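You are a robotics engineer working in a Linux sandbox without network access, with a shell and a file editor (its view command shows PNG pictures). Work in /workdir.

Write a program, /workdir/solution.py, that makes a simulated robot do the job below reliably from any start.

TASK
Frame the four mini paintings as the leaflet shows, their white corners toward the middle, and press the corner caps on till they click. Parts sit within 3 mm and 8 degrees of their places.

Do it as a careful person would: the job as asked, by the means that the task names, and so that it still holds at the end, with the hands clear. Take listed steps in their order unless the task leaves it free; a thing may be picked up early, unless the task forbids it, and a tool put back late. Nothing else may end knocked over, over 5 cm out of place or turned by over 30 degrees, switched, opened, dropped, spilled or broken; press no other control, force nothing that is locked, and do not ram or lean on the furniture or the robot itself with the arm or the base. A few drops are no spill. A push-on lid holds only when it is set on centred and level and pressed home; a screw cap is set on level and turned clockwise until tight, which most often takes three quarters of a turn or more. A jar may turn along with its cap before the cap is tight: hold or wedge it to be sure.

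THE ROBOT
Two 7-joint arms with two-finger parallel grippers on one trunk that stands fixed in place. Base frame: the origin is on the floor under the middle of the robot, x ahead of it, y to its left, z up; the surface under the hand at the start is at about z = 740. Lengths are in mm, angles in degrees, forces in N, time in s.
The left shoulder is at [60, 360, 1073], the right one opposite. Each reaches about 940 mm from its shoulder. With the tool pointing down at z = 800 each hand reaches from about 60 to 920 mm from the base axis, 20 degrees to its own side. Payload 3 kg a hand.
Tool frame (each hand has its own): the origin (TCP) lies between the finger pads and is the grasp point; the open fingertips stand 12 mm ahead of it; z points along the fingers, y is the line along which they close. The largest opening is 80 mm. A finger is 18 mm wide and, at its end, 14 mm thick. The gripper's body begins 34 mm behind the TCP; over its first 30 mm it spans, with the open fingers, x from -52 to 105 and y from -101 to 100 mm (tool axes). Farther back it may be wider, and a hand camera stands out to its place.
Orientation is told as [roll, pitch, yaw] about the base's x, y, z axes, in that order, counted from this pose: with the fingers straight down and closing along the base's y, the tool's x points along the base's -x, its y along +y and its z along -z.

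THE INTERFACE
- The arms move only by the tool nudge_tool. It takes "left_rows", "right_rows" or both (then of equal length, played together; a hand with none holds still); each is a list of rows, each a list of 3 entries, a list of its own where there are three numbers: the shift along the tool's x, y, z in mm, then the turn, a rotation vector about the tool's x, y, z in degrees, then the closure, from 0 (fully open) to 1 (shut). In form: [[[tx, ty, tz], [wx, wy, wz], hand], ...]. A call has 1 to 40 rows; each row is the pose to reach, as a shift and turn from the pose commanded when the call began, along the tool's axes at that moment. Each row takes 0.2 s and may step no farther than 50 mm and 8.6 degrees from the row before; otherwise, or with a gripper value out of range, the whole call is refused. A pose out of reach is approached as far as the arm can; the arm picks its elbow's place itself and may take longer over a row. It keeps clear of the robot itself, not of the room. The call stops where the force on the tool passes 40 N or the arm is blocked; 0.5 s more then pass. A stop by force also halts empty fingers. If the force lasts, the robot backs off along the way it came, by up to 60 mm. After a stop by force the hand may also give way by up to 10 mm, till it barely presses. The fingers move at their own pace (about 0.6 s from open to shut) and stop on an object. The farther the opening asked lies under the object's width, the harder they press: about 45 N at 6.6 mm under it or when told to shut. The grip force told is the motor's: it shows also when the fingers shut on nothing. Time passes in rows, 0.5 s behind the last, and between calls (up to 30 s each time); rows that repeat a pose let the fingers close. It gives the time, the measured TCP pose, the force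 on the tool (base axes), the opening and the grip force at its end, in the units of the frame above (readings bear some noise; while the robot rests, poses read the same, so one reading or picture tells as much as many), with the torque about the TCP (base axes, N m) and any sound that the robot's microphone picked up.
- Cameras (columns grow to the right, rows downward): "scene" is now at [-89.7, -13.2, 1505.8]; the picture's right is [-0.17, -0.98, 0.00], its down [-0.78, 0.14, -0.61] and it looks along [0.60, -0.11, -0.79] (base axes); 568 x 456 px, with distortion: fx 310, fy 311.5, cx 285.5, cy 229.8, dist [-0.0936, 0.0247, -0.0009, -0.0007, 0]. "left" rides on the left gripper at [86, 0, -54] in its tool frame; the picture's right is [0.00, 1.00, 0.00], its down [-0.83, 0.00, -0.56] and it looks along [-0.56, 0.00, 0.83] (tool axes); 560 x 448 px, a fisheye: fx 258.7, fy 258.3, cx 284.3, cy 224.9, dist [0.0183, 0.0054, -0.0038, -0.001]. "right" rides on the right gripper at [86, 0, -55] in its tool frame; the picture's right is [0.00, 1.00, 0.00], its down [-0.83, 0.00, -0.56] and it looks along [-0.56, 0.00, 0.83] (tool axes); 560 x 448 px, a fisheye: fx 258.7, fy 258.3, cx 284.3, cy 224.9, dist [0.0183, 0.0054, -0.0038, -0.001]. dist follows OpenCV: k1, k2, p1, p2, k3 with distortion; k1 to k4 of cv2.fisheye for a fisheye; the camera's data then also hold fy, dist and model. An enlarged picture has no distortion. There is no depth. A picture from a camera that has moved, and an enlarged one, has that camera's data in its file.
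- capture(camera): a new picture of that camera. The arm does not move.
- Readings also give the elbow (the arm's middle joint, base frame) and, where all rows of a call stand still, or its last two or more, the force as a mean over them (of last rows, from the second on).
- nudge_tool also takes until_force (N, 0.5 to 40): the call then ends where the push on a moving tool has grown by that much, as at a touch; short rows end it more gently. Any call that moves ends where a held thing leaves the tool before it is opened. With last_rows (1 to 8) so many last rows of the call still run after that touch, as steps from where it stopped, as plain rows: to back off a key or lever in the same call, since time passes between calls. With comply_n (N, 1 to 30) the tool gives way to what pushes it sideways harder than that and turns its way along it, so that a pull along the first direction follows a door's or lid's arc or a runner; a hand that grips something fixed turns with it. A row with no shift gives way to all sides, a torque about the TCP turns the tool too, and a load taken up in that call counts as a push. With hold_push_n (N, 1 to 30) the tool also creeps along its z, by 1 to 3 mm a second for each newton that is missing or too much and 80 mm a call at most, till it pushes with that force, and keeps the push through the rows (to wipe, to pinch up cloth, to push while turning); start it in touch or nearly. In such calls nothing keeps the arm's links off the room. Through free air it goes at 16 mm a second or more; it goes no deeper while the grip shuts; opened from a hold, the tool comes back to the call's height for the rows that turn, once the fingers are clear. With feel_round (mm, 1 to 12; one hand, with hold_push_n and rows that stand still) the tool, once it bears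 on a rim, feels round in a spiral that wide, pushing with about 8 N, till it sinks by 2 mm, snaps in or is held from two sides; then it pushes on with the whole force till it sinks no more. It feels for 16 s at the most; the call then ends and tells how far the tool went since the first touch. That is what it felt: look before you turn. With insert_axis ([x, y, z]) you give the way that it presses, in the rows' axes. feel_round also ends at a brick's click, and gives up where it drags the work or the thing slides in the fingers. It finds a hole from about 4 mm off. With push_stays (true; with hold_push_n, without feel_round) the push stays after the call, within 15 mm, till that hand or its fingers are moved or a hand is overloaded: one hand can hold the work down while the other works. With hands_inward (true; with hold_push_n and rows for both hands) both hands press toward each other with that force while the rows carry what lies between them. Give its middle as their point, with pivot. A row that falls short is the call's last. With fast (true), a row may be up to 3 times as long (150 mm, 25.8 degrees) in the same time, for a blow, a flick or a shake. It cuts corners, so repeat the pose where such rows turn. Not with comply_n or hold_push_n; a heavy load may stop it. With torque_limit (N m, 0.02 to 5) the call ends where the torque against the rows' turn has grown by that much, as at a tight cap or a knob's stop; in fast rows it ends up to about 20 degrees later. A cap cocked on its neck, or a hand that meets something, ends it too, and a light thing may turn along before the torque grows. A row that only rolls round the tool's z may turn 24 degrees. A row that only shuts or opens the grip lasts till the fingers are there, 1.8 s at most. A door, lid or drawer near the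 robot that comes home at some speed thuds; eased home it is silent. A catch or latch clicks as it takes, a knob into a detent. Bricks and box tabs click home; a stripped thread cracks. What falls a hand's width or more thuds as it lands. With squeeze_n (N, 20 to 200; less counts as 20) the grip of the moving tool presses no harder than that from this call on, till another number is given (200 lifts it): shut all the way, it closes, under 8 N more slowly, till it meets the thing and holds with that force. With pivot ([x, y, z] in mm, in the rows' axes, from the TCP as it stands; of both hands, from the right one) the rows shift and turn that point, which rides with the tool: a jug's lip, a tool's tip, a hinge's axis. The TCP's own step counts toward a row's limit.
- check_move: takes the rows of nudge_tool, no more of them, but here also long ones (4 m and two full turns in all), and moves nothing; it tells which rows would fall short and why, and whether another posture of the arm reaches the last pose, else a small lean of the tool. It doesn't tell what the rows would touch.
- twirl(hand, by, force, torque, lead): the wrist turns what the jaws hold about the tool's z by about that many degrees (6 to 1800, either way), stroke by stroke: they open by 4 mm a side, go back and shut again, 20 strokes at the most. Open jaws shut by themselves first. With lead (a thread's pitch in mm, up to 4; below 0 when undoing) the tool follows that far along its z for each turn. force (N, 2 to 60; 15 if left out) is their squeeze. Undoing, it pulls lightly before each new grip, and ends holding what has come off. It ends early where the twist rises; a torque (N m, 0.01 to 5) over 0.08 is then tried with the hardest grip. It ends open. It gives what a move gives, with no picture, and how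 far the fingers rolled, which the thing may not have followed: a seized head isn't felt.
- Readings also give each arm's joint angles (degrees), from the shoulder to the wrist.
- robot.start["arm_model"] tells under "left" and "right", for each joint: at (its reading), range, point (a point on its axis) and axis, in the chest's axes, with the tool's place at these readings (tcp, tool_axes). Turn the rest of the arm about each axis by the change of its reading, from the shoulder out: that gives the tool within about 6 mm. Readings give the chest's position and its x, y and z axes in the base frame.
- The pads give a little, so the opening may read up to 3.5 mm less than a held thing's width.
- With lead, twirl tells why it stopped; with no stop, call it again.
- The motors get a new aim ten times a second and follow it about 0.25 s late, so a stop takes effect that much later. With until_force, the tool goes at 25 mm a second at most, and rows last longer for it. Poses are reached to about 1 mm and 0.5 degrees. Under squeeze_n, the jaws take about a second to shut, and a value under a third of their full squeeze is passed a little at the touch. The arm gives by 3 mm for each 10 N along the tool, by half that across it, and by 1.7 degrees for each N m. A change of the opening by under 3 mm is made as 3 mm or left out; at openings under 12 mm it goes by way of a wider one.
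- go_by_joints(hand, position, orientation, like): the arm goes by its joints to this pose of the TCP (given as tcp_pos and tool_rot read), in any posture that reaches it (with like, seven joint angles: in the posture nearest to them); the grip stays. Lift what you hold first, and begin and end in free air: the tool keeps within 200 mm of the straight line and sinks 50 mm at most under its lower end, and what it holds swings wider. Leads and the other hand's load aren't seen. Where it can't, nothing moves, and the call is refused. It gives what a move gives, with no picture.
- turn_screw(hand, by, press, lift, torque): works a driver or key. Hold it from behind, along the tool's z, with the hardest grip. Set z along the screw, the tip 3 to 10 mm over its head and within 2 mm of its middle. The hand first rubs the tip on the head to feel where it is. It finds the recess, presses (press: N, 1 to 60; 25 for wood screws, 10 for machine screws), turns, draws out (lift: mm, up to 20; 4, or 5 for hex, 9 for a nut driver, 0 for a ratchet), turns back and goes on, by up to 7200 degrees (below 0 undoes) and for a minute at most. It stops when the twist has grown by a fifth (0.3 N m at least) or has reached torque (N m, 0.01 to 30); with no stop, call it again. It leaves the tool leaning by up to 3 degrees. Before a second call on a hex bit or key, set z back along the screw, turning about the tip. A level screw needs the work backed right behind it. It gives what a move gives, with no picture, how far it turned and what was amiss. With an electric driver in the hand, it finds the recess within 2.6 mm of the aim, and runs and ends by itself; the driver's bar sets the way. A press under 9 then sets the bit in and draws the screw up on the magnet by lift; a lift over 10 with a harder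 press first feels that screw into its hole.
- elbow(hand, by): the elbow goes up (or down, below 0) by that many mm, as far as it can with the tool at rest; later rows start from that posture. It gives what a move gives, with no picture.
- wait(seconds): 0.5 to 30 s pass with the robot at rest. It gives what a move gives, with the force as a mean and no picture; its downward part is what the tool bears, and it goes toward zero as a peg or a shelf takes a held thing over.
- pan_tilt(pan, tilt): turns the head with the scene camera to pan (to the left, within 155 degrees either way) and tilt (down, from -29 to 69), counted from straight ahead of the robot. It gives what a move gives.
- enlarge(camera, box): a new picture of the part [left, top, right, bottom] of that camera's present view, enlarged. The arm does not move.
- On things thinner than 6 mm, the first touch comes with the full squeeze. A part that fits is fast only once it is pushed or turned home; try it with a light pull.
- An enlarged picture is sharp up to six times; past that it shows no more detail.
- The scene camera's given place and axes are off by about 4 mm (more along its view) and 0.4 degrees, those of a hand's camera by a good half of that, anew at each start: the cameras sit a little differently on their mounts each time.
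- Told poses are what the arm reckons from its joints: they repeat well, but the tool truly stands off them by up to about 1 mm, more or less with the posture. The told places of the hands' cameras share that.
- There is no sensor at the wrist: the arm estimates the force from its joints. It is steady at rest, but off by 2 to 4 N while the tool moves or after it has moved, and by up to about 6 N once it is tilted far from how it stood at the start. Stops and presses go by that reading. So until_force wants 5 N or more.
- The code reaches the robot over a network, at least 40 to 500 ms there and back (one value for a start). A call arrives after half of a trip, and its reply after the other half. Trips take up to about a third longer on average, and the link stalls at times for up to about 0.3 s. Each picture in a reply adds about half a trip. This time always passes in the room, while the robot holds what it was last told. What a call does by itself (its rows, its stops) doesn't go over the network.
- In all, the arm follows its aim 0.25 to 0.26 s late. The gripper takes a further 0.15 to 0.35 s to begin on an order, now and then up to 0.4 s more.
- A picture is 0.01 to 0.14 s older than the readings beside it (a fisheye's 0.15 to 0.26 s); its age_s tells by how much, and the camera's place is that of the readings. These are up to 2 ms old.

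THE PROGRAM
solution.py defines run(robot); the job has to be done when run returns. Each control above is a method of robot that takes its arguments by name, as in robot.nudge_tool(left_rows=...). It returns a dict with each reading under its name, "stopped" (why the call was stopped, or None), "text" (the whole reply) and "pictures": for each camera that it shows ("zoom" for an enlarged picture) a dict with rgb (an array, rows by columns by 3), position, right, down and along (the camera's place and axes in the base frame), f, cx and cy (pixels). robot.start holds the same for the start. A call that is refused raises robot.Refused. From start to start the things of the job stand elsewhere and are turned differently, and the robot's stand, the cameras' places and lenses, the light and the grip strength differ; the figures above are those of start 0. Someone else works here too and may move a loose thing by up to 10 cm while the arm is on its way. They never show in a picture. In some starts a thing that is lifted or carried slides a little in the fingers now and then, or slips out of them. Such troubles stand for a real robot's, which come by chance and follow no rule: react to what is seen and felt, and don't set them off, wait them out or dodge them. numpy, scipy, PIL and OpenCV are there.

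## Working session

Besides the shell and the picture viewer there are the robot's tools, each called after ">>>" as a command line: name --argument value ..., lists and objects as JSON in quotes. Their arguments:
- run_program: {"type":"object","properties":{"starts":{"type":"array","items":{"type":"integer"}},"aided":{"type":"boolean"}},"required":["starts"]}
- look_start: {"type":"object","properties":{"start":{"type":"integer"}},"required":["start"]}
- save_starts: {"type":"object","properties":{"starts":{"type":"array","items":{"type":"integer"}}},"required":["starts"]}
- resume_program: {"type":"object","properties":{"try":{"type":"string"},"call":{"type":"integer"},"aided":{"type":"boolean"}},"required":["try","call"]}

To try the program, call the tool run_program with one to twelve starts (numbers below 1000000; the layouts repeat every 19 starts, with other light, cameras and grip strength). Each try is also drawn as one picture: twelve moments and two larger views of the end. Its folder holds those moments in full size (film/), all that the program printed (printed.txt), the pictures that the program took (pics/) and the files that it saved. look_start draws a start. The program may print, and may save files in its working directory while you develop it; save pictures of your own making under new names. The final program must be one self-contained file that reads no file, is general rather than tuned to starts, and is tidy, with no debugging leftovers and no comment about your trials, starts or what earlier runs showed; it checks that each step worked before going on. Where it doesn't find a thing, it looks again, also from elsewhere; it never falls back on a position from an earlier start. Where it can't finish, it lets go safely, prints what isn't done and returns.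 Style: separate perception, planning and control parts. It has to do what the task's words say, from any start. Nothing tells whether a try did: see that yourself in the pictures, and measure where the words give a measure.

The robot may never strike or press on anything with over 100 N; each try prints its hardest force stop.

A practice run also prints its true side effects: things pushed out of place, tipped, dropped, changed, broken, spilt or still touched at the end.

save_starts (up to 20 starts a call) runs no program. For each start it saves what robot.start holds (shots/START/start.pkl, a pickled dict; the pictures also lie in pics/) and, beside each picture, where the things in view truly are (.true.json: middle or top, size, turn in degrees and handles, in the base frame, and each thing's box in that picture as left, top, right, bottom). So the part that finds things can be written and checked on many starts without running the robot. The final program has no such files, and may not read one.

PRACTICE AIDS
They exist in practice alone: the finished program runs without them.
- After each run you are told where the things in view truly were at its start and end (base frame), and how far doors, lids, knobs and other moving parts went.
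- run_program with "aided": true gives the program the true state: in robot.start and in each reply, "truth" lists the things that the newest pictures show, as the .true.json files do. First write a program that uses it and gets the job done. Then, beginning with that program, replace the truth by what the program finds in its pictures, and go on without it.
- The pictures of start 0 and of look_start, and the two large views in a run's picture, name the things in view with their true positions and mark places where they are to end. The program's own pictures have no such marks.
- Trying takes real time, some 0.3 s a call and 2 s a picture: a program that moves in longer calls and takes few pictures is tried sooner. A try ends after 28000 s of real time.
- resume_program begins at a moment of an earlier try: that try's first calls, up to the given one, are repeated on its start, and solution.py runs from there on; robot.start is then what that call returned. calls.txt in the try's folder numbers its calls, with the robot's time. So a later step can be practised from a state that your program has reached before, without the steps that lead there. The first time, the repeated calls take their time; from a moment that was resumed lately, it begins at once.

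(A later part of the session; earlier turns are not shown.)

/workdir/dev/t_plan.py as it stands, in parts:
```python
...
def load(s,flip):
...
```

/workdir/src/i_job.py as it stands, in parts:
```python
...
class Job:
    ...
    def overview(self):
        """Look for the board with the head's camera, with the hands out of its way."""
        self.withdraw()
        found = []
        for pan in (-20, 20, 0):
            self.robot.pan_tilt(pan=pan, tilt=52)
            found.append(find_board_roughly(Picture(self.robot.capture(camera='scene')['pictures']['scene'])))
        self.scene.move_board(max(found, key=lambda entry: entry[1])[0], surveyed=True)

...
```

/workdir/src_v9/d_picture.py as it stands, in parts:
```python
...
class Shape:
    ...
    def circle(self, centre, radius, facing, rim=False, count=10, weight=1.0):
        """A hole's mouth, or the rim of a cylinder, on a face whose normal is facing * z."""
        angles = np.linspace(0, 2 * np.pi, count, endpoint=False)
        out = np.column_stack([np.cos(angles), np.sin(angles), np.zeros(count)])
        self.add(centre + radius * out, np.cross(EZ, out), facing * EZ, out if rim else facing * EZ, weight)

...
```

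>>> run_program --starts '[153,154,155,156,157,158,159,160,161,162,163,164]'

```text
start 153: the program ran to its end; ended at 737 s after 539 calls; force stops 0; side effects: none; picture: runs/028_start153/film.png
truly, at the start (base frame, mm): spacer block middle [562.0, 420.0, 768.0], turned 76.0 degrees; teal mini painting middle [515.0, -120.0, 766.0], turned 90.0 degrees; spacer block middle [438.0, -120.0, 768.0], turned -94.0 degrees; pink mini painting middle [600.0, 260.0, 766.0], turned 90.0 degrees; spacer block middle [333.0, 269.0, 768.0], turned -92.0 degrees; blue mini painting middle [600.0, -120.0, 766.0], turned -90.0 degrees; spacer block middle [370.0, -120.0, 768.0], turned -85.0 degrees; gold mini painting middle [515.0, 260.0, 766.0], turned -90.0 degrees; long rail middle [485.0, 340.0, 770.0], turned 0.0 degrees; short rail middle [485.0, -200.0, 770.0], turned 0.0 degrees; long rail middle [393.0, 440.0, 768.0], turned -33.0 degrees; short rail middle [509.0, -321.0, 749.0], turned -11.0 degrees; corner cap middle [335.0, 335.0, 765.0], turned 90.0 degrees; corner cap middle [327.0, -220.0, 765.0], turned -108.0 degrees; corner cap middle [374.0, -59.0, 765.0], turned -125.0 degrees; corner cap middle [326.0, -33.0, 765.0], turned -64.0 degrees
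truly, at the end (base frame, mm): teal mini painting middle [535.0, 115.0, 783.0], turned -90.0 degrees; pink mini painting middle [534.0, 26.0, 783.0], turned -90.0 degrees; blue mini painting middle [466.0, 27.0, 783.0], turned -88.0 degrees; gold mini painting middle [466.0, 115.0, 783.0], turned -90.0 degrees; long rail middle [416.0, 70.0, 779.0], turned -90.0 degrees; short rail middle [501.0, -34.0, 779.0], turned 0.0 degrees; long rail middle [585.0, 71.0, 779.0], turned -90.0 degrees; short rail middle [501.0, 175.0, 779.0], turned 180.0 degrees; corner cap middle [417.0, 175.0, 798.0], turned 74.0 degrees; corner cap middle [585.0, 175.0, 798.0], turned -63.0 degrees; corner cap middle [417.0, -33.0, 798.0], turned -97.0 degrees; corner cap middle [585.0, -33.0, 798.0], turned -95.0 degrees; folded teal painting shirt middle [730.0, 715.0, 771.0], turned -89.0 degrees; red long-sleeved shirt middle [462.0, 724.0, 765.0], its own corners (two of the hem, then the upper outer ends) [[514.0, 640.0, 743.0], [469.0, 845.0, 742.0], [444.0, 769.0, 743.0], [484.0, 694.0, 748.0]], the middle of its top edge [383.0, 740.0, 747.0], 16% lying open; folded teal painting shirt middle [740.0, 719.0, 750.0], turned -91.0 degrees

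start 154: the program ran to its end; ended at 943 s after 565 calls; force stops 0; side effects: none; picture: runs/028_start154/film.png
truly, at the start (base frame, mm): spacer block middle [309.0, 46.0, 768.0], turned 37.0 degrees; teal mini painting middle [419.0, -156.0, 766.0], turned 143.0 degrees; spacer block middle [576.0, -247.0, 768.0], turned 39.0 degrees; pink mini painting middle [550.0, 210.0, 766.0], turned 90.0 degrees; spacer block middle [264.0, 162.0, 763.0], turned 115.0 degrees; blue mini painting middle [550.0, -170.0, 766.0], turned -90.0 degrees; spacer block middle [324.0, -324.0, 768.0], turned 91.0 degrees; gold mini painting middle [472.0, 202.0, 766.0], turned 77.0 degrees; long rail middle [435.0, 290.0, 770.0], turned 0.0 degrees; short rail middle [400.0, -243.0, 770.0], turned -8.0 degrees; long rail middle [564.0, 346.0, 770.0], turned 175.0 degrees; short rail middle [481.0, -355.0, 765.0], turned 157.0 degrees; corner cap middle [412.0, 248.0, 765.0], turned -57.0 degrees; corner cap middle [254.0, -28.0, 747.0], turned -9.0 degrees; corner cap middle [336.0, -48.0, 765.0], turned 178.0 degrees; corner cap middle [318.0, -149.0, 765.0], turned 26.0 degrees
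truly, at the end (base frame, mm): teal mini painting middle [483.0, 64.0, 783.0], turned -90.0 degrees; pink mini painting middle [484.0, -23.0, 783.0], turned -92.0 degrees; blue mini painting middle [416.0, -23.0, 783.0], turned -90.0 degrees; spacer block middle [416.0, -23.0, 777.0], turned 90.0 degrees; gold mini painting middle [417.0, 66.0, 783.0], turned -89.0 degrees; long rail middle [534.0, 21.0, 779.0], turned -90.0 degrees; short rail middle [450.0, -84.0, 779.0], turned 0.0 degrees; long rail middle [365.0, 21.0, 779.0], turned 90.0 degrees; short rail middle [450.0, 125.0, 779.0], turned -180.0 degrees; corner cap middle [366.0, 125.0, 798.0], turned -69.0 degrees; corner cap middle [534.0, 125.0, 798.0], turned -146.0 degrees; corner cap middle [366.0, -83.0, 798.0], turned 178.0 degrees; corner cap middle [534.0, -83.0, 798.0], turned -21.0 degrees; folded teal painting shirt middle [680.0, 666.0, 771.0], turned -89.0 degrees; folded teal painting shirt middle [690.0, 670.0, 750.0], turned -91.0 degrees; red long-sleeved shirt middle [411.0, 674.0, 765.0], its own corners (two of the hem, then the upper outer ends) [[463.0, 590.0, 743.0], [418.0, 795.0, 742.0], [393.0, 719.0, 743.0], [434.0, 644.0, 748.0]], the middle of its top edge [333.0, 691.0, 747.0], 16% lying open

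start 155: the program ran to its end; ended at 886 s after 603 calls; force stops 0; side effects: none; picture: runs/028_start155/film.png
truly, at the start (base frame, mm): spacer block middle [342.0, 48.0, 768.0], turned -153.0 degrees; teal mini painting middle [498.0, -257.0, 766.0], turned 150.0 degrees; spacer block middle [385.0, -344.0, 768.0], turned -170.0 degrees; pink mini painting middle [612.0, 107.0, 766.0], turned -143.0 degrees; spacer block middle [317.0, 129.0, 764.0], turned -60.0 degrees; blue mini painting middle [600.0, -270.0, 766.0], turned -90.0 degrees; spacer block middle [588.0, -430.0, 768.0], turned -173.0 degrees; gold mini painting middle [485.0, 107.0, 766.0], turned 93.0 degrees; long rail middle [485.0, 190.0, 770.0], turned 0.0 degrees; short rail middle [588.0, -348.0, 770.0], turned 174.0 degrees; long rail middle [406.0, 301.0, 752.0], turned 174.0 degrees; short rail middle [390.0, -421.0, 770.0], turned 13.0 degrees; corner cap middle [305.0, -316.0, 747.0], turned 65.0 degrees; corner cap middle [426.0, -216.0, 765.0], turned -170.0 degrees; corner cap middle [688.0, -8.0, 747.0], turned -78.0 degrees; corner cap middle [641.0, -159.0, 765.0], turned 149.0 degrees
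truly, at the end (base frame, mm): teal mini painting middle [535.0, -35.0, 783.0], turned -90.0 degrees; pink mini painting middle [535.0, -124.0, 783.0], turned -90.0 degrees; blue mini painting middle [466.0, -123.0, 783.0], turned -90.0 degrees; gold mini painting middle [467.0, -35.0, 783.0], turned -88.0 degrees; long rail middle [416.0, -80.0, 779.0], turned -90.0 degrees; short rail middle [501.0, -184.0, 779.0], turned 180.0 degrees; long rail middle [585.0, -80.0, 779.0], turned 90.0 degrees; short rail middle [501.0, 25.0, 779.0], turned 0.0 degrees; corner cap middle [585.0, 24.0, 798.0], turned -180.0 degrees; corner cap middle [584.0, -184.0, 798.0], turned -168.0 degrees; corner cap middle [416.0, -183.0, 798.0], turned 24.0 degrees; corner cap middle [417.0, 25.0, 798.0], turned 164.0 degrees; folded teal painting shirt middle [730.0, 566.0, 771.0], turned -89.0 degrees; red long-sleeved shirt middle [462.0, 574.0, 765.0], its own corners (two of the hem, then the upper outer ends) [[514.0, 490.0, 743.0], [468.0, 695.0, 742.0], [443.0, 619.0, 743.0], [484.0, 544.0, 748.0]], the middle of its top edge [383.0, 591.0, 747.0], 16% lying open; folded teal painting shirt middle [740.0, 570.0, 750.0], turned -91.0 degrees

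start 156: the program ran to its end; ended at 791 s after 597 calls; force stops 0; side effects: none; picture: runs/028_start156/film.png
truly, at the start (base frame, mm): spacer block middle [382.0, 178.0, 768.0], turned -51.0 degrees; teal mini painting middle [459.0, -237.0, 766.0], turned -87.0 degrees; spacer block middle [366.0, -247.0, 768.0], turned -112.0 degrees; pink mini painting middle [550.0, 160.0, 766.0], turned 90.0 degrees; spacer block middle [287.0, 157.0, 768.0], turned -7.0 degrees; blue mini painting middle [550.0, -220.0, 766.0], turned -90.0 degrees; spacer block middle [290.0, -213.0, 768.0], turned 52.0 degrees; gold mini painting middle [460.0, 139.0, 766.0], turned 93.0 degrees; long rail middle [435.0, 240.0, 770.0], turned 0.0 degrees; short rail middle [435.0, -300.0, 770.0], turned 0.0 degrees; long rail middle [494.0, 282.0, 770.0], turned 4.0 degrees; short rail middle [374.0, -366.0, 770.0], turned 168.0 degrees; corner cap middle [306.0, 28.0, 765.0], turned -143.0 degrees; corner cap middle [614.0, -138.0, 747.0], turned 153.0 degrees; corner cap middle [295.0, 102.0, 765.0], turned 147.0 degrees; corner cap middle [312.0, -140.0, 765.0], turned -109.0 degrees
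truly, at the end (base frame, mm): teal mini painting middle [485.0, 13.0, 783.0], turned -89.0 degrees; pink mini painting middle [484.0, -73.0, 783.0], turned -90.0 degrees; blue mini painting middle [416.0, -74.0, 783.0], turned -90.0 degrees; gold mini painting middle [416.0, 14.0, 783.0], turned -90.0 degrees; long rail middle [535.0, -30.0, 779.0], turned -90.0 degrees; short rail middle [450.0, -135.0, 779.0], turned 0.0 degrees; long rail middle [365.0, -30.0, 779.0], turned -90.0 degrees; short rail middle [450.0, 75.0, 779.0], turned 180.0 degrees; corner cap middle [366.0, 74.0, 798.0], turned -145.0 degrees; corner cap middle [534.0, -134.0, 798.0], turned 113.0 degrees; corner cap middle [534.0, 74.0, 798.0], turned 131.0 degrees; corner cap middle [366.0, -134.0, 798.0], turned -109.0 degrees; folded teal painting shirt middle [680.0, 615.0, 771.0], turned -89.0 degrees; folded teal painting shirt middle [690.0, 619.0, 750.0], turned -91.0 degrees; red long-sleeved shirt middle [412.0, 624.0, 765.0], its own corners (two of the hem, then the upper outer ends) [[464.0, 540.0, 743.0], [419.0, 745.0, 742.0], [394.0, 669.0, 743.0], [434.0, 594.0, 748.0]], the middle of its top edge [333.0, 640.0, 747.0], 16% lying open

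start 157: the program ran to its end; ended at 897 s after 711 calls; force stops 0; side effects: none; picture: runs/028_start157/film.png
truly, at the start (base frame, mm): spacer block middle [550.0, 249.0, 768.0], turned 5.0 degrees; teal mini painting middle [526.0, -307.0, 761.0], turned 54.0 degrees; spacer block middle [449.0, -184.0, 768.0], turned 172.0 degrees; pink mini painting middle [711.0, 266.0, 766.0], turned -105.0 degrees; spacer block middle [427.0, 291.0, 768.0], turned 32.0 degrees; blue mini painting middle [719.0, -123.0, 766.0], turned 4.0 degrees; spacer block middle [717.0, -221.0, 768.0], turned -119.0 degrees; gold mini painting middle [615.0, 260.0, 766.0], turned -90.0 degrees; long rail middle [585.0, 340.0, 770.0], turned 0.0 degrees; short rail middle [585.0, -200.0, 770.0], turned 0.0 degrees; long rail middle [583.0, 444.0, 766.0], turned 21.0 degrees; short rail middle [683.0, -322.0, 749.0], turned -176.0 degrees; corner cap middle [475.0, 145.0, 765.0], turned 100.0 degrees; corner cap middle [741.0, 158.0, 765.0], turned 75.0 degrees; corner cap middle [416.0, -62.0, 747.0], turned -23.0 degrees; corner cap middle [441.0, -97.0, 765.0], turned 52.0 degrees
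truly, at the end (base frame, mm): teal mini painting middle [633.0, 115.0, 783.0], turned -92.0 degrees; pink mini painting middle [634.0, 27.0, 783.0], turned -90.0 degrees; blue mini painting middle [566.0, 26.0, 783.0], turned -90.0 degrees; gold mini painting middle [567.0, 114.0, 783.0], turned -89.0 degrees; long rail middle [515.0, 70.0, 779.0], turned -90.0 degrees; short rail middle [601.0, -34.0, 779.0], turned 0.0 degrees; long rail middle [684.0, 71.0, 779.0], turned -90.0 degrees; short rail middle [599.0, 175.0, 779.0], turned 0.0 degrees; corner cap middle [684.0, -34.0, 798.0], turned 74.0 degrees; corner cap middle [684.0, 174.0, 798.0], turned -23.0 degrees; corner cap middle [516.0, -34.0, 798.0], turned 67.0 degrees; red long-sleeved shirt middle [561.0, 724.0, 765.0], its own corners (two of the hem, then the upper outer ends) [[613.0, 640.0, 743.0], [568.0, 845.0, 742.0], [543.0, 769.0, 743.0], [584.0, 694.0, 748.0]], the middle of its top edge [483.0, 741.0, 747.0], 16% lying open; folded teal painting shirt middle [830.0, 716.0, 771.0], turned -89.0 degrees; folded teal painting shirt middle [840.0, 720.0, 750.0], turned -91.0 degrees

start 158: the program ran to its end; ended at 754 s after 570 calls; force stops 0; side effects: none; picture: runs/028_start158/film.png
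truly, at the start (base frame, mm): spacer block middle [631.0, 141.0, 768.0], turned 154.0 degrees; teal mini painting middle [715.0, -220.0, 766.0], turned 90.0 degrees; spacer block middle [753.0, -373.0, 768.0], turned -85.0 degrees; pink mini painting middle [800.0, 160.0, 766.0], turned 90.0 degrees; spacer block middle [545.0, -112.0, 768.0], turned -49.0 degrees; blue mini painting middle [808.0, -277.0, 766.0], turned 104.0 degrees; spacer block middle [549.0, -200.0, 768.0], turned -90.0 degrees; gold mini painting middle [715.0, 160.0, 766.0], turned -90.0 degrees; long rail middle [685.0, 240.0, 770.0], turned 0.0 degrees; short rail middle [602.0, -287.0, 770.0], turned -4.0 degrees; long rail middle [685.0, 295.0, 770.0], turned 0.0 degrees; short rail middle [614.0, -407.0, 766.0], turned -44.0 degrees; corner cap middle [539.0, 239.0, 765.0], turned 176.0 degrees; corner cap middle [563.0, 86.0, 765.0], turned 155.0 degrees; corner cap middle [518.0, -55.0, 747.0], turned -89.0 degrees; corner cap middle [514.0, 64.0, 747.0], turned 148.0 degrees
truly, at the end (base frame, mm): teal mini painting middle [734.0, 15.0, 783.0], turned -92.0 degrees; pink mini painting middle [735.0, -72.0, 783.0], turned -91.0 degrees; blue mini painting middle [667.0, -73.0, 783.0], turned -90.0 degrees; gold mini painting middle [667.0, 15.0, 783.0], turned -91.0 degrees; long rail middle [616.0, -29.0, 779.0], turned -90.0 degrees; short rail middle [700.0, -133.0, 779.0], turned 0.0 degrees; long rail middle [785.0, -30.0, 779.0], turned -90.0 degrees; short rail middle [701.0, 75.0, 779.0], turned 0.0 degrees; corner cap middle [617.0, -133.0, 798.0], turned 148.0 degrees; corner cap middle [617.0, 75.0, 798.0], turned 156.0 degrees; corner cap middle [785.0, -133.0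, 798.0], turned -53.0 degrees; corner cap middle [785.0, 75.0, 798.0], turned 151.0 degrees; red long-sleeved shirt middle [662.0, 624.0, 765.0], its own corners (two of the hem, then the upper outer ends) [[713.0, 540.0, 743.0], [668.0, 745.0, 742.0], [643.0, 669.0, 743.0], [684.0, 594.0, 748.0]], the middle of its top edge [583.0, 641.0, 747.0], 16% lying open

start 159: the program ran to its end; ended at 824 s after 638 calls; force stops 0; side effects: none; picture: runs/028_start159/film.png
truly, at the start (base frame, mm): spacer block middle [438.0, 210.0, 768.0], turned -87.0 degrees; teal mini painting middle [515.0, -170.0, 766.0], turned 90.0 degrees; spacer block middle [561.0, -314.0, 768.0], turned 11.0 degrees; pink mini painting middle [634.0, 231.0, 766.0], turned -83.0 degrees; spacer block middle [552.0, 242.0, 768.0], turned -1.0 degrees; blue mini painting middle [618.0, -164.0, 766.0], turned -94.0 degrees; spacer block middle [370.0, -170.0, 768.0], turned -85.0 degrees; gold mini painting middle [350.0, 113.0, 766.0], turned -166.0 degrees; long rail middle [485.0, 290.0, 770.0], turned 0.0 degrees; short rail middle [457.0, -239.0, 770.0], turned 179.0 degrees; long rail middle [469.0, 378.0, 770.0], turned -174.0 degrees; short rail middle [422.0, -365.0, 749.0], turned 10.0 degrees; corner cap middle [386.0, -9.0, 765.0], turned 95.0 degrees; corner cap middle [359.0, 251.0, 765.0], turned -69.0 degrees; corner cap middle [417.0, -122.0, 765.0], turned 167.0 degrees; corner cap middle [314.0, -223.0, 747.0], turned 92.0 degrees
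truly, at the end (base frame, mm): teal mini painting middle [533.0, 64.0, 783.0], turned -89.0 degrees; pink mini painting middle [534.0, -23.0, 783.0], turned -90.0 degrees; blue mini painting middle [465.0, -23.0, 783.0], turned -90.0 degrees; gold mini painting middle [466.0, 63.0, 783.0], turned -90.0 degrees; long rail middle [415.0, 19.0, 779.0], turned -90.0 degrees; short rail middle [501.0, -84.0, 779.0], turned -180.0 degrees; long rail middle [584.0, 20.0, 779.0], turned 90.0 degrees; short rail middle [499.0, 125.0, 779.0], turned 180.0 degrees; corner cap middle [416.0, -84.0, 798.0], turned 95.0 degrees; corner cap middle [584.0, -83.0, 798.0], turned 166.0 degrees; corner cap middle [583.0, 125.0, 798.0], turned -157.0 degrees; folded teal painting shirt middle [730.0, 665.0, 771.0], turned -89.0 degrees; red long-sleeved shirt middle [462.0, 674.0, 765.0], its own corners (two of the hem, then the upper outer ends) [[514.0, 590.0, 743.0], [469.0, 795.0, 742.0], [444.0, 719.0, 743.0], [484.0, 644.0, 748.0]], the middle of its top edge [383.0, 690.0, 747.0], 16% lying open; folded teal painting shirt middle [740.0, 669.0, 750.0], turned -91.0 degrees

start 160: the program ran to its end; ended at 971 s after 619 calls; force stops 0; side effects: none; picture: runs/028_start160/film.png
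truly, at the start (base frame, mm): spacer block middle [360.0, 277.0, 768.0], turned 104.0 degrees; teal mini painting middle [465.0, -120.0, 766.0], turned 90.0 degrees; spacer block middle [388.0, -120.0, 768.0], turned -94.0 degrees; pink mini painting middle [557.0, 244.0, 766.0], turned 89.0 degrees; spacer block middle [280.0, 257.0, 768.0], turned 117.0 degrees; blue mini painting middle [550.0, -120.0, 766.0], turned -90.0 degrees; spacer block middle [320.0, -120.0, 768.0], turned -85.0 degrees; gold mini painting middle [465.0, 260.0, 766.0], turned -90.0 degrees; long rail middle [435.0, 340.0, 770.0], turned 0.0 degrees; short rail middle [418.0, -306.0, 749.0], turned -178.0 degrees; long rail middle [509.0, 447.0, 767.0], turned -40.0 degrees; short rail middle [440.0, -225.0, 770.0], turned -164.0 degrees; corner cap middle [603.0, 171.0, 747.0], turned 88.0 degrees; corner cap middle [319.0, 86.0, 765.0], turned -9.0 degrees; corner cap middle [307.0, 190.0, 765.0], turned 16.0 degrees; corner cap middle [290.0, -207.0, 765.0], turned 77.0 degrees
truly, at the end (base frame, mm): teal mini painting middle [484.0, 114.0, 783.0], turned -90.0 degrees; pink mini painting middle [485.0, 25.0, 783.0], turned -90.0 degrees; blue mini painting middle [416.0, 26.0, 783.0], turned -90.0 degrees; gold mini painting middle [417.0, 114.0, 783.0], turned -89.0 degrees; long rail middle [365.0, 70.0, 779.0], turned -90.0 degrees; short rail middle [449.0, 175.0, 779.0], turned 0.0 degrees; long rail middle [534.0, 70.0, 779.0], turned -90.0 degrees; short rail middle [450.0, -34.0, 779.0], turned -180.0 degrees; corner cap middle [534.0, 175.0, 798.0], turned 54.0 degrees; corner cap middle [366.0, -34.0, 798.0], turned -24.0 degrees; corner cap middle [366.0, 174.0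, 798.0], turned -16.0 degrees; corner cap middle [534.0, -33.0, 798.0], turned 107.0 degrees; folded teal painting shirt middle [680.0, 716.0, 771.0], turned -89.0 degrees; folded teal painting shirt middle [690.0, 720.0, 750.0], turned -91.0 degrees; red long-sleeved shirt middle [411.0, 724.0, 765.0], its own corners (two of the hem, then the upper outer ends) [[463.0, 640.0, 743.0], [418.0, 845.0, 742.0], [393.0, 769.0, 743.0], [434.0, 694.0, 748.0]], the middle of its top edge [333.0, 741.0, 747.0], 16% lying open

start 161: the program ran to its end; ended at 832 s after 552 calls; force stops 0; side effects: none; picture: runs/028_start161/film.png
truly, at the start (base frame, mm): spacer block middle [293.0, -27.0, 768.0], turned 15.0 degrees; teal mini painting middle [465.0, -120.0, 766.0], turned 90.0 degrees; spacer block middle [382.0, -313.0, 757.0], turned -11.0 degrees; pink mini painting middle [557.0, 275.0, 766.0], turned -134.0 degrees; spacer block middle [267.0, 303.0, 765.0], turned -50.0 degrees; blue mini painting middle [550.0, -120.0, 766.0], turned -90.0 degrees; spacer block middle [294.0, -205.0, 768.0], turned -167.0 degrees; gold mini painting middle [445.0, 245.0, 766.0], turned -93.0 degrees; long rail middle [435.0, 340.0, 770.0], turned 0.0 degrees; short rail middle [435.0, -200.0, 770.0], turned 0.0 degrees; long rail middle [435.0, 395.0, 770.0], turned 0.0 degrees; short rail middle [435.0, -255.0, 770.0], turned 0.0 degrees; corner cap middle [607.0, 125.0, 747.0], turned -100.0 degrees; corner cap middle [311.0, 188.0, 765.0], turned -83.0 degrees; corner cap middle [332.0, 45.0, 765.0], turned 139.0 degrees; corner cap middle [330.0, 280.0, 765.0], turned 4.0 degrees
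truly, at the end (base frame, mm): teal mini painting middle [484.0, 115.0, 783.0], turned -92.0 degrees; pink mini painting middle [485.0, 26.0, 783.0], turned -90.0 degrees; blue mini painting middle [416.0, 27.0, 783.0], turned -91.0 degrees; gold mini painting middle [417.0, 115.0, 783.0], turned -89.0 degrees; long rail middle [366.0, 71.0, 779.0], turned -90.0 degrees; short rail middle [450.0, -34.0, 779.0], turned 0.0 degrees; long rail middle [535.0, 70.0, 779.0], turned -90.0 degrees; short rail middle [451.0, 175.0, 779.0], turned 0.0 degrees; corner cap middle [366.0, -33.0, 798.0], turned 6.0 degrees; corner cap middle [534.0, 175.0, 798.0], turned -98.0 degrees; corner cap middle [366.0, 175.0, 798.0], turned 155.0 degrees; corner cap middle [534.0, -33.0, 798.0], turned -41.0 degrees; folded teal painting shirt middle [680.0, 716.0, 771.0], turned -89.0 degrees; folded teal painting shirt middle [690.0, 720.0, 750.0], turned -91.0 degrees; red long-sleeved shirt middle [411.0, 724.0, 765.0], its own corners (two of the hem, then the upper outer ends) [[463.0, 640.0, 743.0], [418.0, 845.0, 742.0], [393.0, 769.0, 743.0], [434.0, 694.0, 748.0]], the middle of its top edge [333.0, 741.0, 747.0], 16% lying open

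start 162: the program ran to its end; ended at 754 s after 613 calls; force stops 0; side effects: none; picture: runs/028_start162/film.png
truly, at the start (base frame, mm): spacer block middle [297.0, 233.0, 756.0], turned 94.0 degrees; teal mini painting middle [447.0, -213.0, 766.0], turned -75.0 degrees; spacer block middle [410.0, -402.0, 762.0], turned -97.0 degrees; pink mini painting middle [627.0, 166.0, 766.0], turned 69.0 degrees; spacer block middle [368.0, 133.0, 768.0], turned -117.0 degrees; blue mini painting middle [600.0, -220.0, 766.0], turned -90.0 degrees; spacer block middle [340.0, -249.0, 768.0], turned -73.0 degrees; gold mini painting middle [463.0, 140.0, 766.0], turned 67.0 degrees; long rail middle [485.0, 240.0, 770.0], turned 0.0 degrees; short rail middle [485.0, -300.0, 770.0], turned 0.0 degrees; long rail middle [500.0, 356.0, 749.0], turned 176.0 degrees; short rail middle [574.0, -401.0, 767.0], turned -41.0 degrees; corner cap middle [352.0, -181.0, 765.0], turned 92.0 degrees; corner cap middle [334.0, -24.0, 765.0], turned 62.0 degrees; corner cap middle [317.0, 35.0, 747.0], turned -88.0 degrees; corner cap middle [374.0, -148.0, 765.0], turned 157.0 degrees
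truly, at the end (base frame, mm): spacer block middle [535.0, 14.0, 777.0], turned 92.0 degrees; teal mini painting middle [535.0, 14.0, 783.0], turned -88.0 degrees; pink mini painting middle [535.0, -74.0, 783.0], turned -90.0 degrees; spacer block middle [467.0, 15.0, 777.0], turned -88.0 degrees; blue mini painting middle [467.0, -73.0, 783.0], turned -90.0 degrees; gold mini painting middle [467.0, 16.0, 783.0], turned -88.0 degrees; long rail middle [416.0, -29.0, 779.0], turned -90.0 degrees; short rail middle [501.0, -134.0, 779.0], turned 0.0 degrees; long rail middle [585.0, -29.0, 779.0], turned 90.0 degrees; short rail middle [501.0, 75.0, 779.0], turned 0.0 degrees; corner cap middle [585.0, -133.0, 798.0], turned 93.0 degrees; corner cap middle [417.0, 75.0, 798.0], turned 63.0 degrees; corner cap middle [585.0, 75.0, 798.0], turned 38.0 degrees; corner cap middle [417.0, -133.0, 798.0], turned 157.0 degrees; folded teal painting shirt middle [730.0, 616.0, 771.0], turned -89.0 degrees; red long-sleeved shirt middle [462.0, 624.0, 765.0], its own corners (two of the hem, then the upper outer ends) [[513.0, 540.0, 743.0], [468.0, 745.0, 742.0], [443.0, 669.0, 743.0], [484.0, 594.0, 748.0]], the middle of its top edge [383.0, 641.0, 747.0], 16% lying open

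start 163: the program ran to its end; ended at 726 s after 563 calls; force stops 0; side effects: none; picture: runs/028_start163/film.png
truly, at the start (base frame, mm): spacer block middle [408.0, 438.0, 765.0], turned 134.0 degrees; teal mini painting middle [515.0, -120.0, 766.0], turned 90.0 degrees; spacer block middle [438.0, -120.0, 768.0], turned -94.0 degrees; pink mini painting middle [616.0, 245.0, 766.0], turned 108.0 degrees; spacer block middle [309.0, 173.0, 759.0], turned 84.0 degrees; blue mini painting middle [600.0, -120.0, 766.0], turned -90.0 degrees; spacer block middle [355.0, -201.0, 768.0], turned -101.0 degrees; gold mini painting middle [515.0, 260.0, 766.0], turned -90.0 degrees; long rail middle [485.0, 340.0, 770.0], turned 0.0 degrees; short rail middle [485.0, -200.0, 770.0], turned 0.0 degrees; long rail middle [560.0, 394.0, 770.0], turned 171.0 degrees; short rail middle [476.0, -310.0, 764.0], turned -153.0 degrees; corner cap middle [348.0, 370.0, 765.0], turned -89.0 degrees; corner cap middle [335.0, 73.0, 765.0], turned -66.0 degrees; corner cap middle [383.0, 113.0, 765.0], turned 52.0 degrees; corner cap middle [587.0, -64.0, 765.0], turned 92.0 degrees
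truly, at the end (base frame, mm): teal mini painting middle [534.0, 113.0, 783.0], turned -88.0 degrees; pink mini painting middle [534.0, 26.0, 783.0], turned -90.0 degrees; blue mini painting middle [466.0, 26.0, 783.0], turned -90.0 degrees; gold mini painting middle [466.0, 115.0, 783.0], turned -89.0 degrees; long rail middle [585.0, 69.0, 779.0], turned -90.0 degrees; short rail middle [500.0, -35.0, 779.0], turned 0.0 degrees; long rail middle [415.0, 70.0, 779.0], turned 90.0 degrees; short rail middle [500.0, 174.0, 779.0], turned 0.0 degrees; corner cap middle [584.0, 174.0, 798.0], turned 3.0 degrees; corner cap middle [416.0, -34.0, 798.0], turned -52.0 degrees; corner cap middle [416.0, 174.0, 798.0], turned 51.0 degrees; corner cap middle [584.0, -34.0, 798.0], turned 93.0 degrees; folded teal painting shirt middle [730.0, 716.0, 771.0], turned -89.0 degrees; red long-sleeved shirt middle [461.0, 724.0, 765.0], its own corners (two of the hem, then the upper outer ends) [[513.0, 640.0, 743.0], [468.0, 845.0, 742.0], [443.0, 769.0, 743.0], [484.0, 694.0, 748.0]], the middle of its top edge [383.0, 741.0, 747.0], 16% lying open; folded teal painting shirt middle [740.0, 720.0, 750.0], turned -91.0 degrees

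start 164: the program ran to its end; ended at 711 s after 559 calls; force stops 0; side effects: none; picture: runs/028_start164/film.png
truly, at the start (base frame, mm): spacer block middle [388.0, 160.0, 768.0], turned -87.0 degrees; teal mini painting middle [465.0, -220.0, 766.0], turned 90.0 degrees; spacer block middle [388.0, -220.0, 768.0], turned -94.0 degrees; pink mini painting middle [550.0, 160.0, 766.0], turned 90.0 degrees; spacer block middle [266.0, 112.0, 764.0], turned -2.0 degrees; blue mini painting middle [550.0, -220.0, 766.0], turned -90.0 degrees; spacer block middle [320.0, -220.0, 768.0], turned -85.0 degrees; gold mini painting middle [465.0, 160.0, 766.0], turned -90.0 degrees; long rail middle [435.0, 240.0, 770.0], turned 0.0 degrees; short rail middle [435.0, -300.0, 770.0], turned 0.0 degrees; long rail middle [368.0, 285.0, 770.0], turned -175.0 degrees; short rail middle [435.0, -355.0, 770.0], turned 0.0 degrees; corner cap middle [284.0, 53.0, 765.0], turned -150.0 degrees; corner cap middle [268.0, 153.0, 747.0], turned -89.0 degrees; corner cap middle [325.0, 59.0, 765.0], turned 44.0 degrees; corner cap middle [316.0, -155.0, 765.0], turned 135.0 degrees
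truly, at the end (base frame, mm): teal mini painting middle [485.0, 14.0, 783.0], turned -88.0 degrees; pink mini painting middle [484.0, -74.0, 783.0], turned -89.0 degrees; blue mini painting middle [417.0, -74.0, 783.0], turned -89.0 degrees; gold mini painting middle [417.0, 15.0, 783.0], turned -90.0 degrees; long rail middle [366.0, -29.0, 779.0], turned 90.0 degrees; short rail middle [451.0, -134.0, 779.0], turned 0.0 degrees; long rail middle [535.0, -29.0, 779.0], turned 90.0 degrees; short rail middle [451.0, 75.0, 779.0], turned 0.0 degrees; corner cap middle [535.0, 75.0, 798.0], turned -158.0 degrees; corner cap middle [535.0, -133.0, 798.0], turned 40.0 degrees; corner cap middle [367.0, 75.0, 798.0], turned 28.0 degrees; corner cap middle [367.0, -133.0, 798.0], turned 164.0 degrees; folded teal painting shirt middle [680.0, 615.0, 771.0], turned -89.0 degrees; folded teal painting shirt middle [690.0, 619.0, 750.0], turned -91.0 degrees; red long-sleeved shirt middle [412.0, 624.0, 765.0], its own corners (two of the hem, then the upper outer ends) [[464.0, 540.0, 743.0], [419.0, 745.0, 742.0], [394.0, 669.0, 743.0], [434.0, 594.0, 748.0]], the middle of its top edge [333.0, 640.0, 747.0], 16% lying open
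```

```bash
cd /workdir; cmp solution.py solution_v9_plain.bak && echo same; ls runs/028_start157 runs/028_start157/film; wc -c runs/028_start1*/printed.txt; tail -22 runs/028_start157/calls.txt; grep -rl -i "snap\|click" runs/028_start157 --include=*.txt --include=*.json | head; ls runs/028_start157/pics | tail -8; cat $(ls runs/028_start157/pics/*.json | tail -1) | head -c 900
```

```text
same
runs/028_start157:
calls.txt
film
film.png
pics
printed.txt
solution.py

runs/028_start157/film:
00_0s.png
01_23s.png
02_83s.png
03_108s.png
04_136s.png
05_207s.png
06_257s.png
07_388s.png
08_483s.png
09_599s.png
10_822s.png
11_897s.png
0 runs/028_start153/printed.txt
0 runs/028_start154/printed.txt
0 runs/028_start155/printed.txt
0 runs/028_start156/printed.txt
0 runs/028_start157/printed.txt
0 runs/028_start158/printed.txt
0 runs/028_start159/printed.txt
0 runs/028_start160/printed.txt
0 runs/028_start161/printed.txt
0 runs/028_start162/printed.txt
0 runs/028_start163/printed.txt
0 runs/028_start164/printed.txt
0 total
690 865.1 s nudge_tool
691 866.1 s wait
692 866.2 s enlarge
693 869.7 s nudge_tool
694 872.3 s nudge_tool
695 874.1 s nudge_tool
696 875.6 s nudge_tool
697 875.7 s check_move
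698 878.9 s nudge_tool
699 879.9 s wait
700 880.1 s capture
701 880.2 s enlarge
702 881.6 s nudge_tool
703 882.6 s nudge_tool
704 883.5 s nudge_tool
705 884.6 s nudge_tool
706 888.6 s nudge_tool
707 890.5 s nudge_tool
708 891.6 s nudge_tool
709 893.4 s nudge_tool
710 893.4 s check_move
711 897.0 s nudge_tool
736_zoom.json
736_zoom.png
741_zoom.json
741_zoom.png
749_left.json
749_left.png
750_zoom.json
750_zoom.png
{"position": [595.1, 173.0, 881.8], "right": [-0.0021, 1.0, -0.0], "down": [0.826, 0.0016, 0.5636], "along": [0.5636, 0.0011, -0.826], "f": 1011.1, "cx": 304.0, "cy": -8.7, "age_s": 0.228}
```

View /workdir/runs/028_start157/film.png

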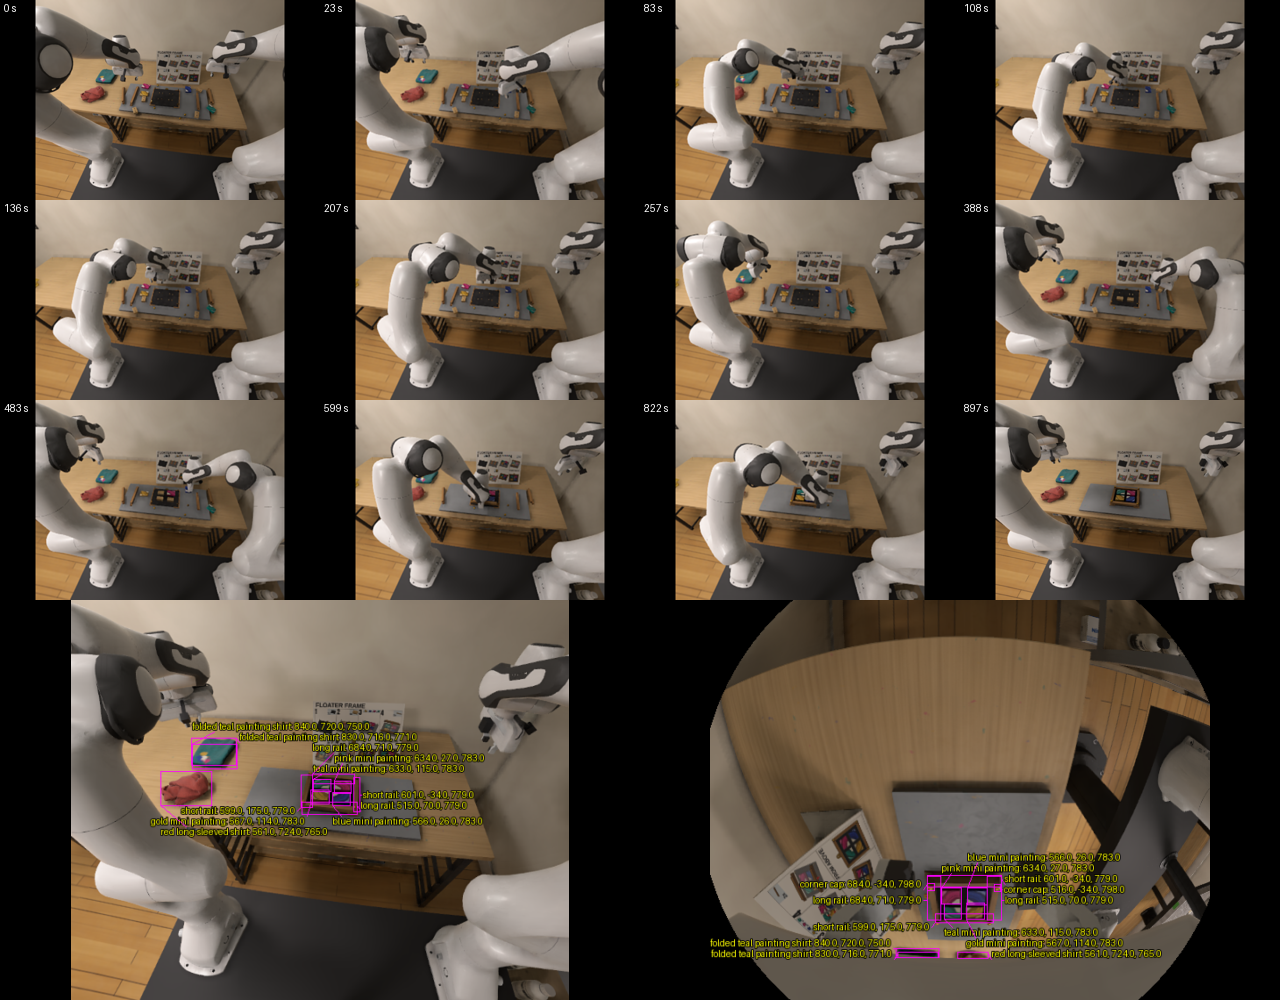

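```bash
cd /workdir; python3 - <<'E'
import re,glob,cv2,numpy as np,json
code={'nudge_tool':'n','wait':'w','capture':'c','enlarge':'e','check_move':'k','elbow':'b','pan_tilt':'p'}
tiles=[]
for s in range(153,165):
    d=f'runs/028_start{s}'
    seq=''.join(code[l.split()[-1]] for l in open(d+'/calls.txt') if l.split() and l.split()[-1] in code)
    ends=[(m.start(),len(m.group(1)),'click' if m.group(2)=='k' else 'look') for m in re.finditer(r'wcee?(n{5,})(?=(k|w))',seq)]
    print(s,len(seq),[(a,b,c) for a,b,c in ends][-6:], 'clicks',sum(c=='click' for *_,c in ends))
    f=sorted(glob.glob(d+'/pics/*_left.png')+glob.glob(d+'/pics/*_right.png'),key=lambda f:int(f.split('/')[-1].split('_')[0]))[-1]
    im=cv2.imread(f); im=(255*(im/255.)**0.75).astype(np.uint8); cv2.putText(im,str(s),(8,26),0,0.9,(0,255,255),2); tiles.append(cv2.resize(im,(480,384)))
cv2.imwrite('v/last28.png',np.vstack([np.hstack(tiles[i:i+4]) for i in (0,4,8)]))
print(cv2.imread(sorted(glob.glob('runs/028_start157/film/*'))[-1]).shape)
E
```

```text
153 539 [(359, 11, 'look'), (412, 11, 'look'), (448, 7, 'click'), (475, 8, 'click'), (501, 6, 'click'), (527, 7, 'click')] clicks 4
154 565 [(360, 11, 'look'), (396, 13, 'look'), (433, 7, 'click'), (459, 7, 'click'), (486, 7, 'click'), (552, 8, 'click')] clicks 4
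155 603 [(380, 10, 'look'), (414, 13, 'look'), (450, 7, 'click'), (475, 7, 'click'), (502, 8, 'click'), (590, 8, 'click')] clicks 4
156 597 [(388, 12, 'look'), (426, 13, 'look'), (461, 6, 'click'), (487, 8, 'click'), (517, 5, 'click'), (585, 7, 'click')] clicks 4
157 711 [(533, 11, 'look'), (586, 13, 'look'), (621, 7, 'click'), (646, 7, 'click'), (673, 7, 'click'), (698, 8, 'click')] clicks 4
158 570 [(393, 9, 'look'), (424, 11, 'look'), (458, 5, 'click'), (481, 7, 'click'), (528, 7, 'click'), (557, 8, 'click')] clicks 4
159 638 [(416, 11, 'look'), (465, 13, 'look'), (500, 7, 'click'), (524, 5, 'click'), (551, 7, 'click'), (624, 8, 'click')] clicks 4
160 619 [(374, 11, 'look'), (464, 12, 'look'), (502, 8, 'click'), (528, 7, 'click'), (558, 8, 'click'), (607, 7, 'click')] clicks 4
161 552 [(394, 13, 'look'), (433, 11, 'look'), (468, 5, 'click'), (493, 5, 'click'), (516, 5, 'click'), (539, 8, 'click')] clicks 4
162 613 [(410, 11, 'look'), (445, 13, 'look'), (482, 7, 'click'), (508, 7, 'click'), (535, 7, 'click'), (601, 7, 'click')] clicks 4
163 563 [(407, 11, 'look'), (442, 9, 'look'), (473, 7, 'click'), (498, 8, 'click'), (524, 8, 'click'), (551, 7, 'click')] clicks 4
164 559 [(354, 11, 'look'), (408, 13, 'look'), (443, 5, 'click'), (468, 8, 'click'), (499, 7, 'click'), (546, 8, 'click')] clicks 4
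(400, 640, 3)
```

View /workdir/v/last28.png

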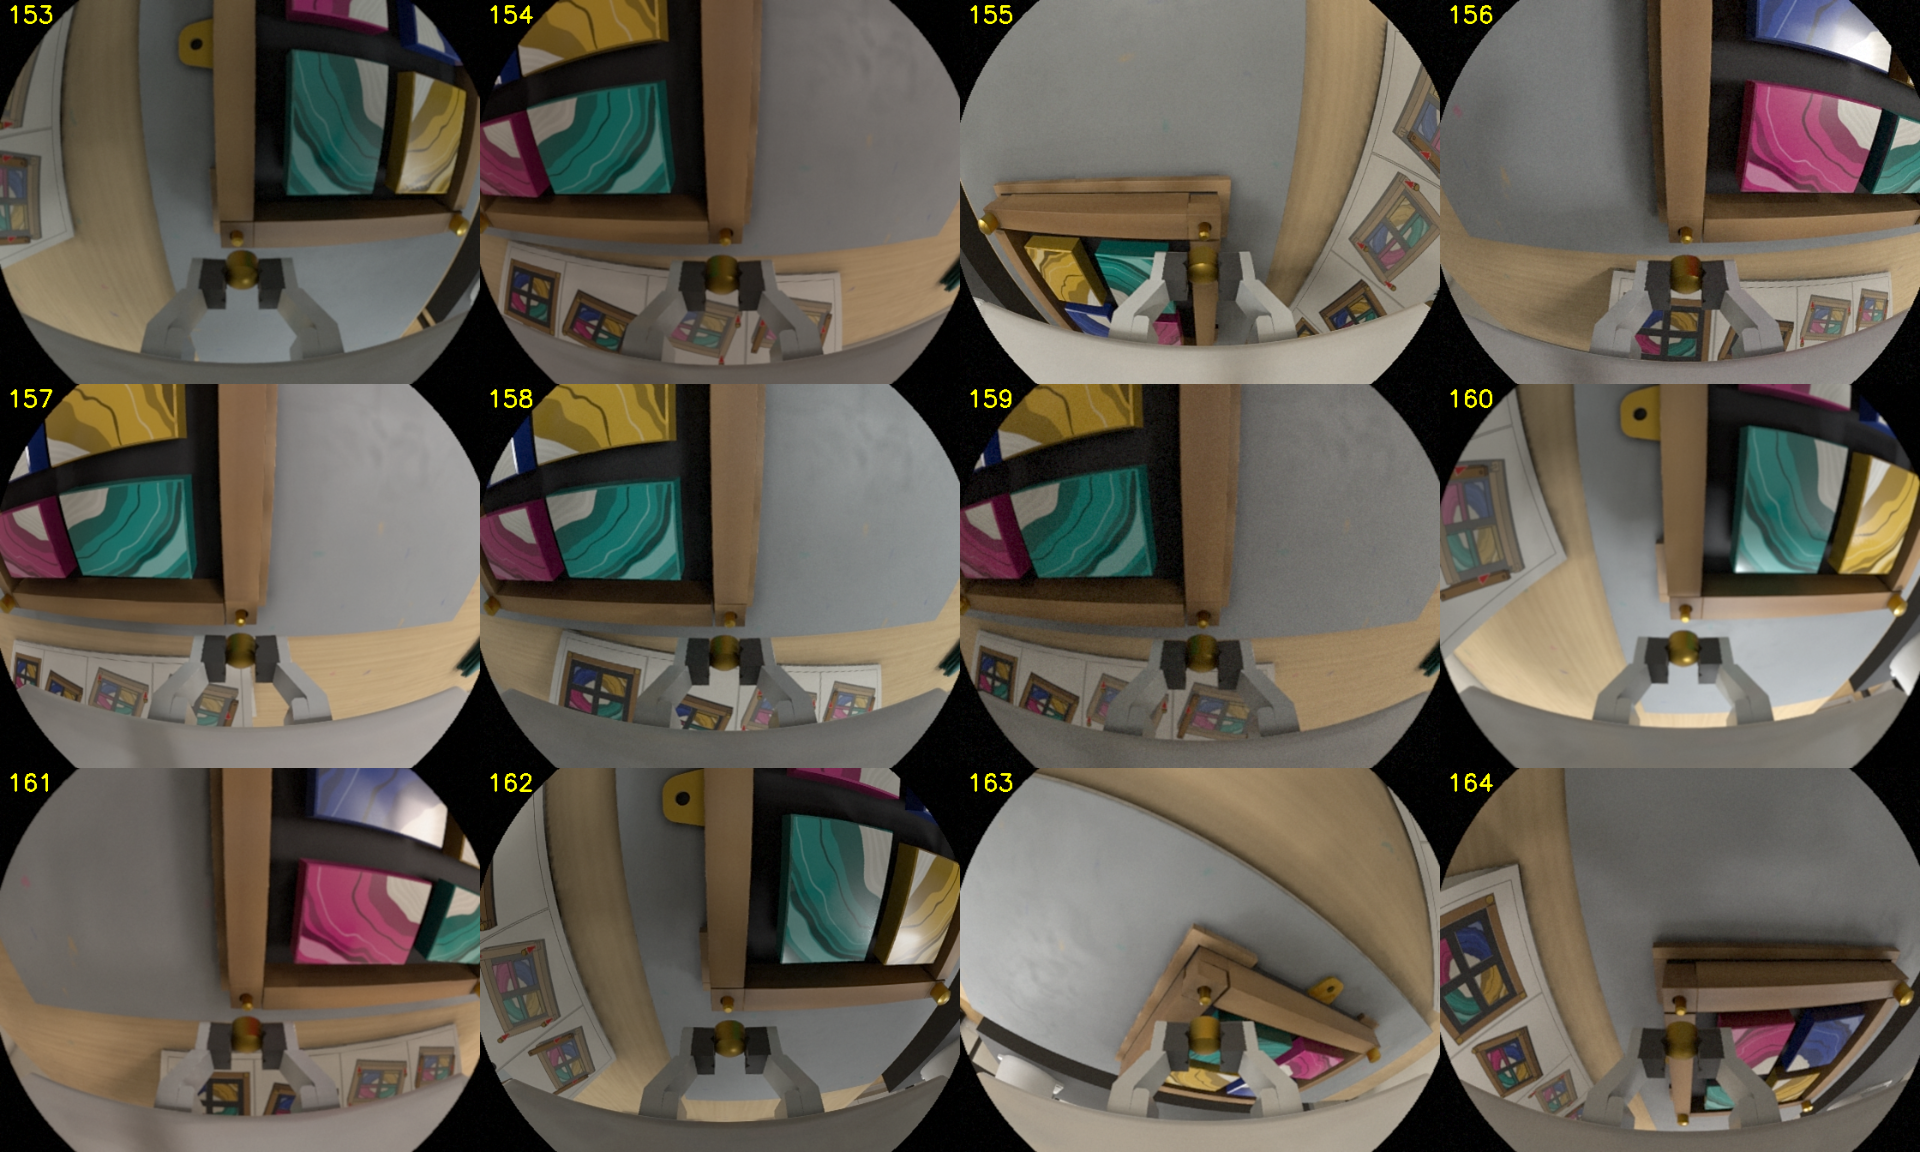

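```bash
cd /workdir; python3 - <<'E'
import glob,cv2,numpy as np,json
tiles=[]
for s in range(153,165):
    im=cv2.imread(sorted(glob.glob(f'runs/028_start{s}/film/*'))[-1])
    hsv=cv2.cvtColor(im,cv2.COLOR_BGR2HSV); m=((hsv[...,0]>150)&(hsv[...,0]<172)&(hsv[...,1]>130)&(hsv[...,2]>50)).astype(np.float32)
    y,x=np.unravel_index(np.argmax(cv2.blur(m,(9,9))),m.shape)
    c=im[max(0,y-24):y+42,max(0,x-56):x+32]; c=cv2.resize(c,(440,330),interpolation=cv2.INTER_CUBIC); c=(255*(c/255.)**0.7).astype(np.uint8)
    cv2.putText(c,str(s),(8,26),0,0.9,(0,255,255),2); tiles.append(c)
row=[]
for s,p in ((157,(516,174,800)),(159,(416,125,800))):
    got=[]
    for f in sorted(glob.glob(f'runs/028_start{s}/pics/*_left.png')+glob.glob(f'runs/028_start{s}/pics/*_right.png'),key=lambda f:-int(f.split('/')[-1].split('_')[0])):
        j=json.load(open(f[:-3]+'json')); v=np.array([j['right'],j['down'],j['along']])@(np.array(p)-j['position'])
        th=np.arctan2(np.hypot(*v[:2]),v[2]); uv=np.array([j['cx'],j['cy']])+j['f']*th*v[:2]/np.hypot(*v[:2])
        if th<1.0 and 15<uv[1]<360 and 15<uv[0]<545:
            im=cv2.imread(f); im=(255*(im/255.)**0.7).astype(np.uint8); cv2.circle(im,tuple(uv.astype(int)),22,(0,0,255),1)
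            cv2.putText(im,f"{s} {f.split('/')[-1]}",(8,440),0,0.8,(0,255,255),2); got.append(cv2.resize(im,(440,330)))
        if len(got)==2: break
    row+=got
cv2.imwrite('v/end28.png',np.vstack([np.hstack(tiles[i:i+4]) for i in (0,4,8)]+[np.hstack(row)]))
E
```

```text
(no output)
```

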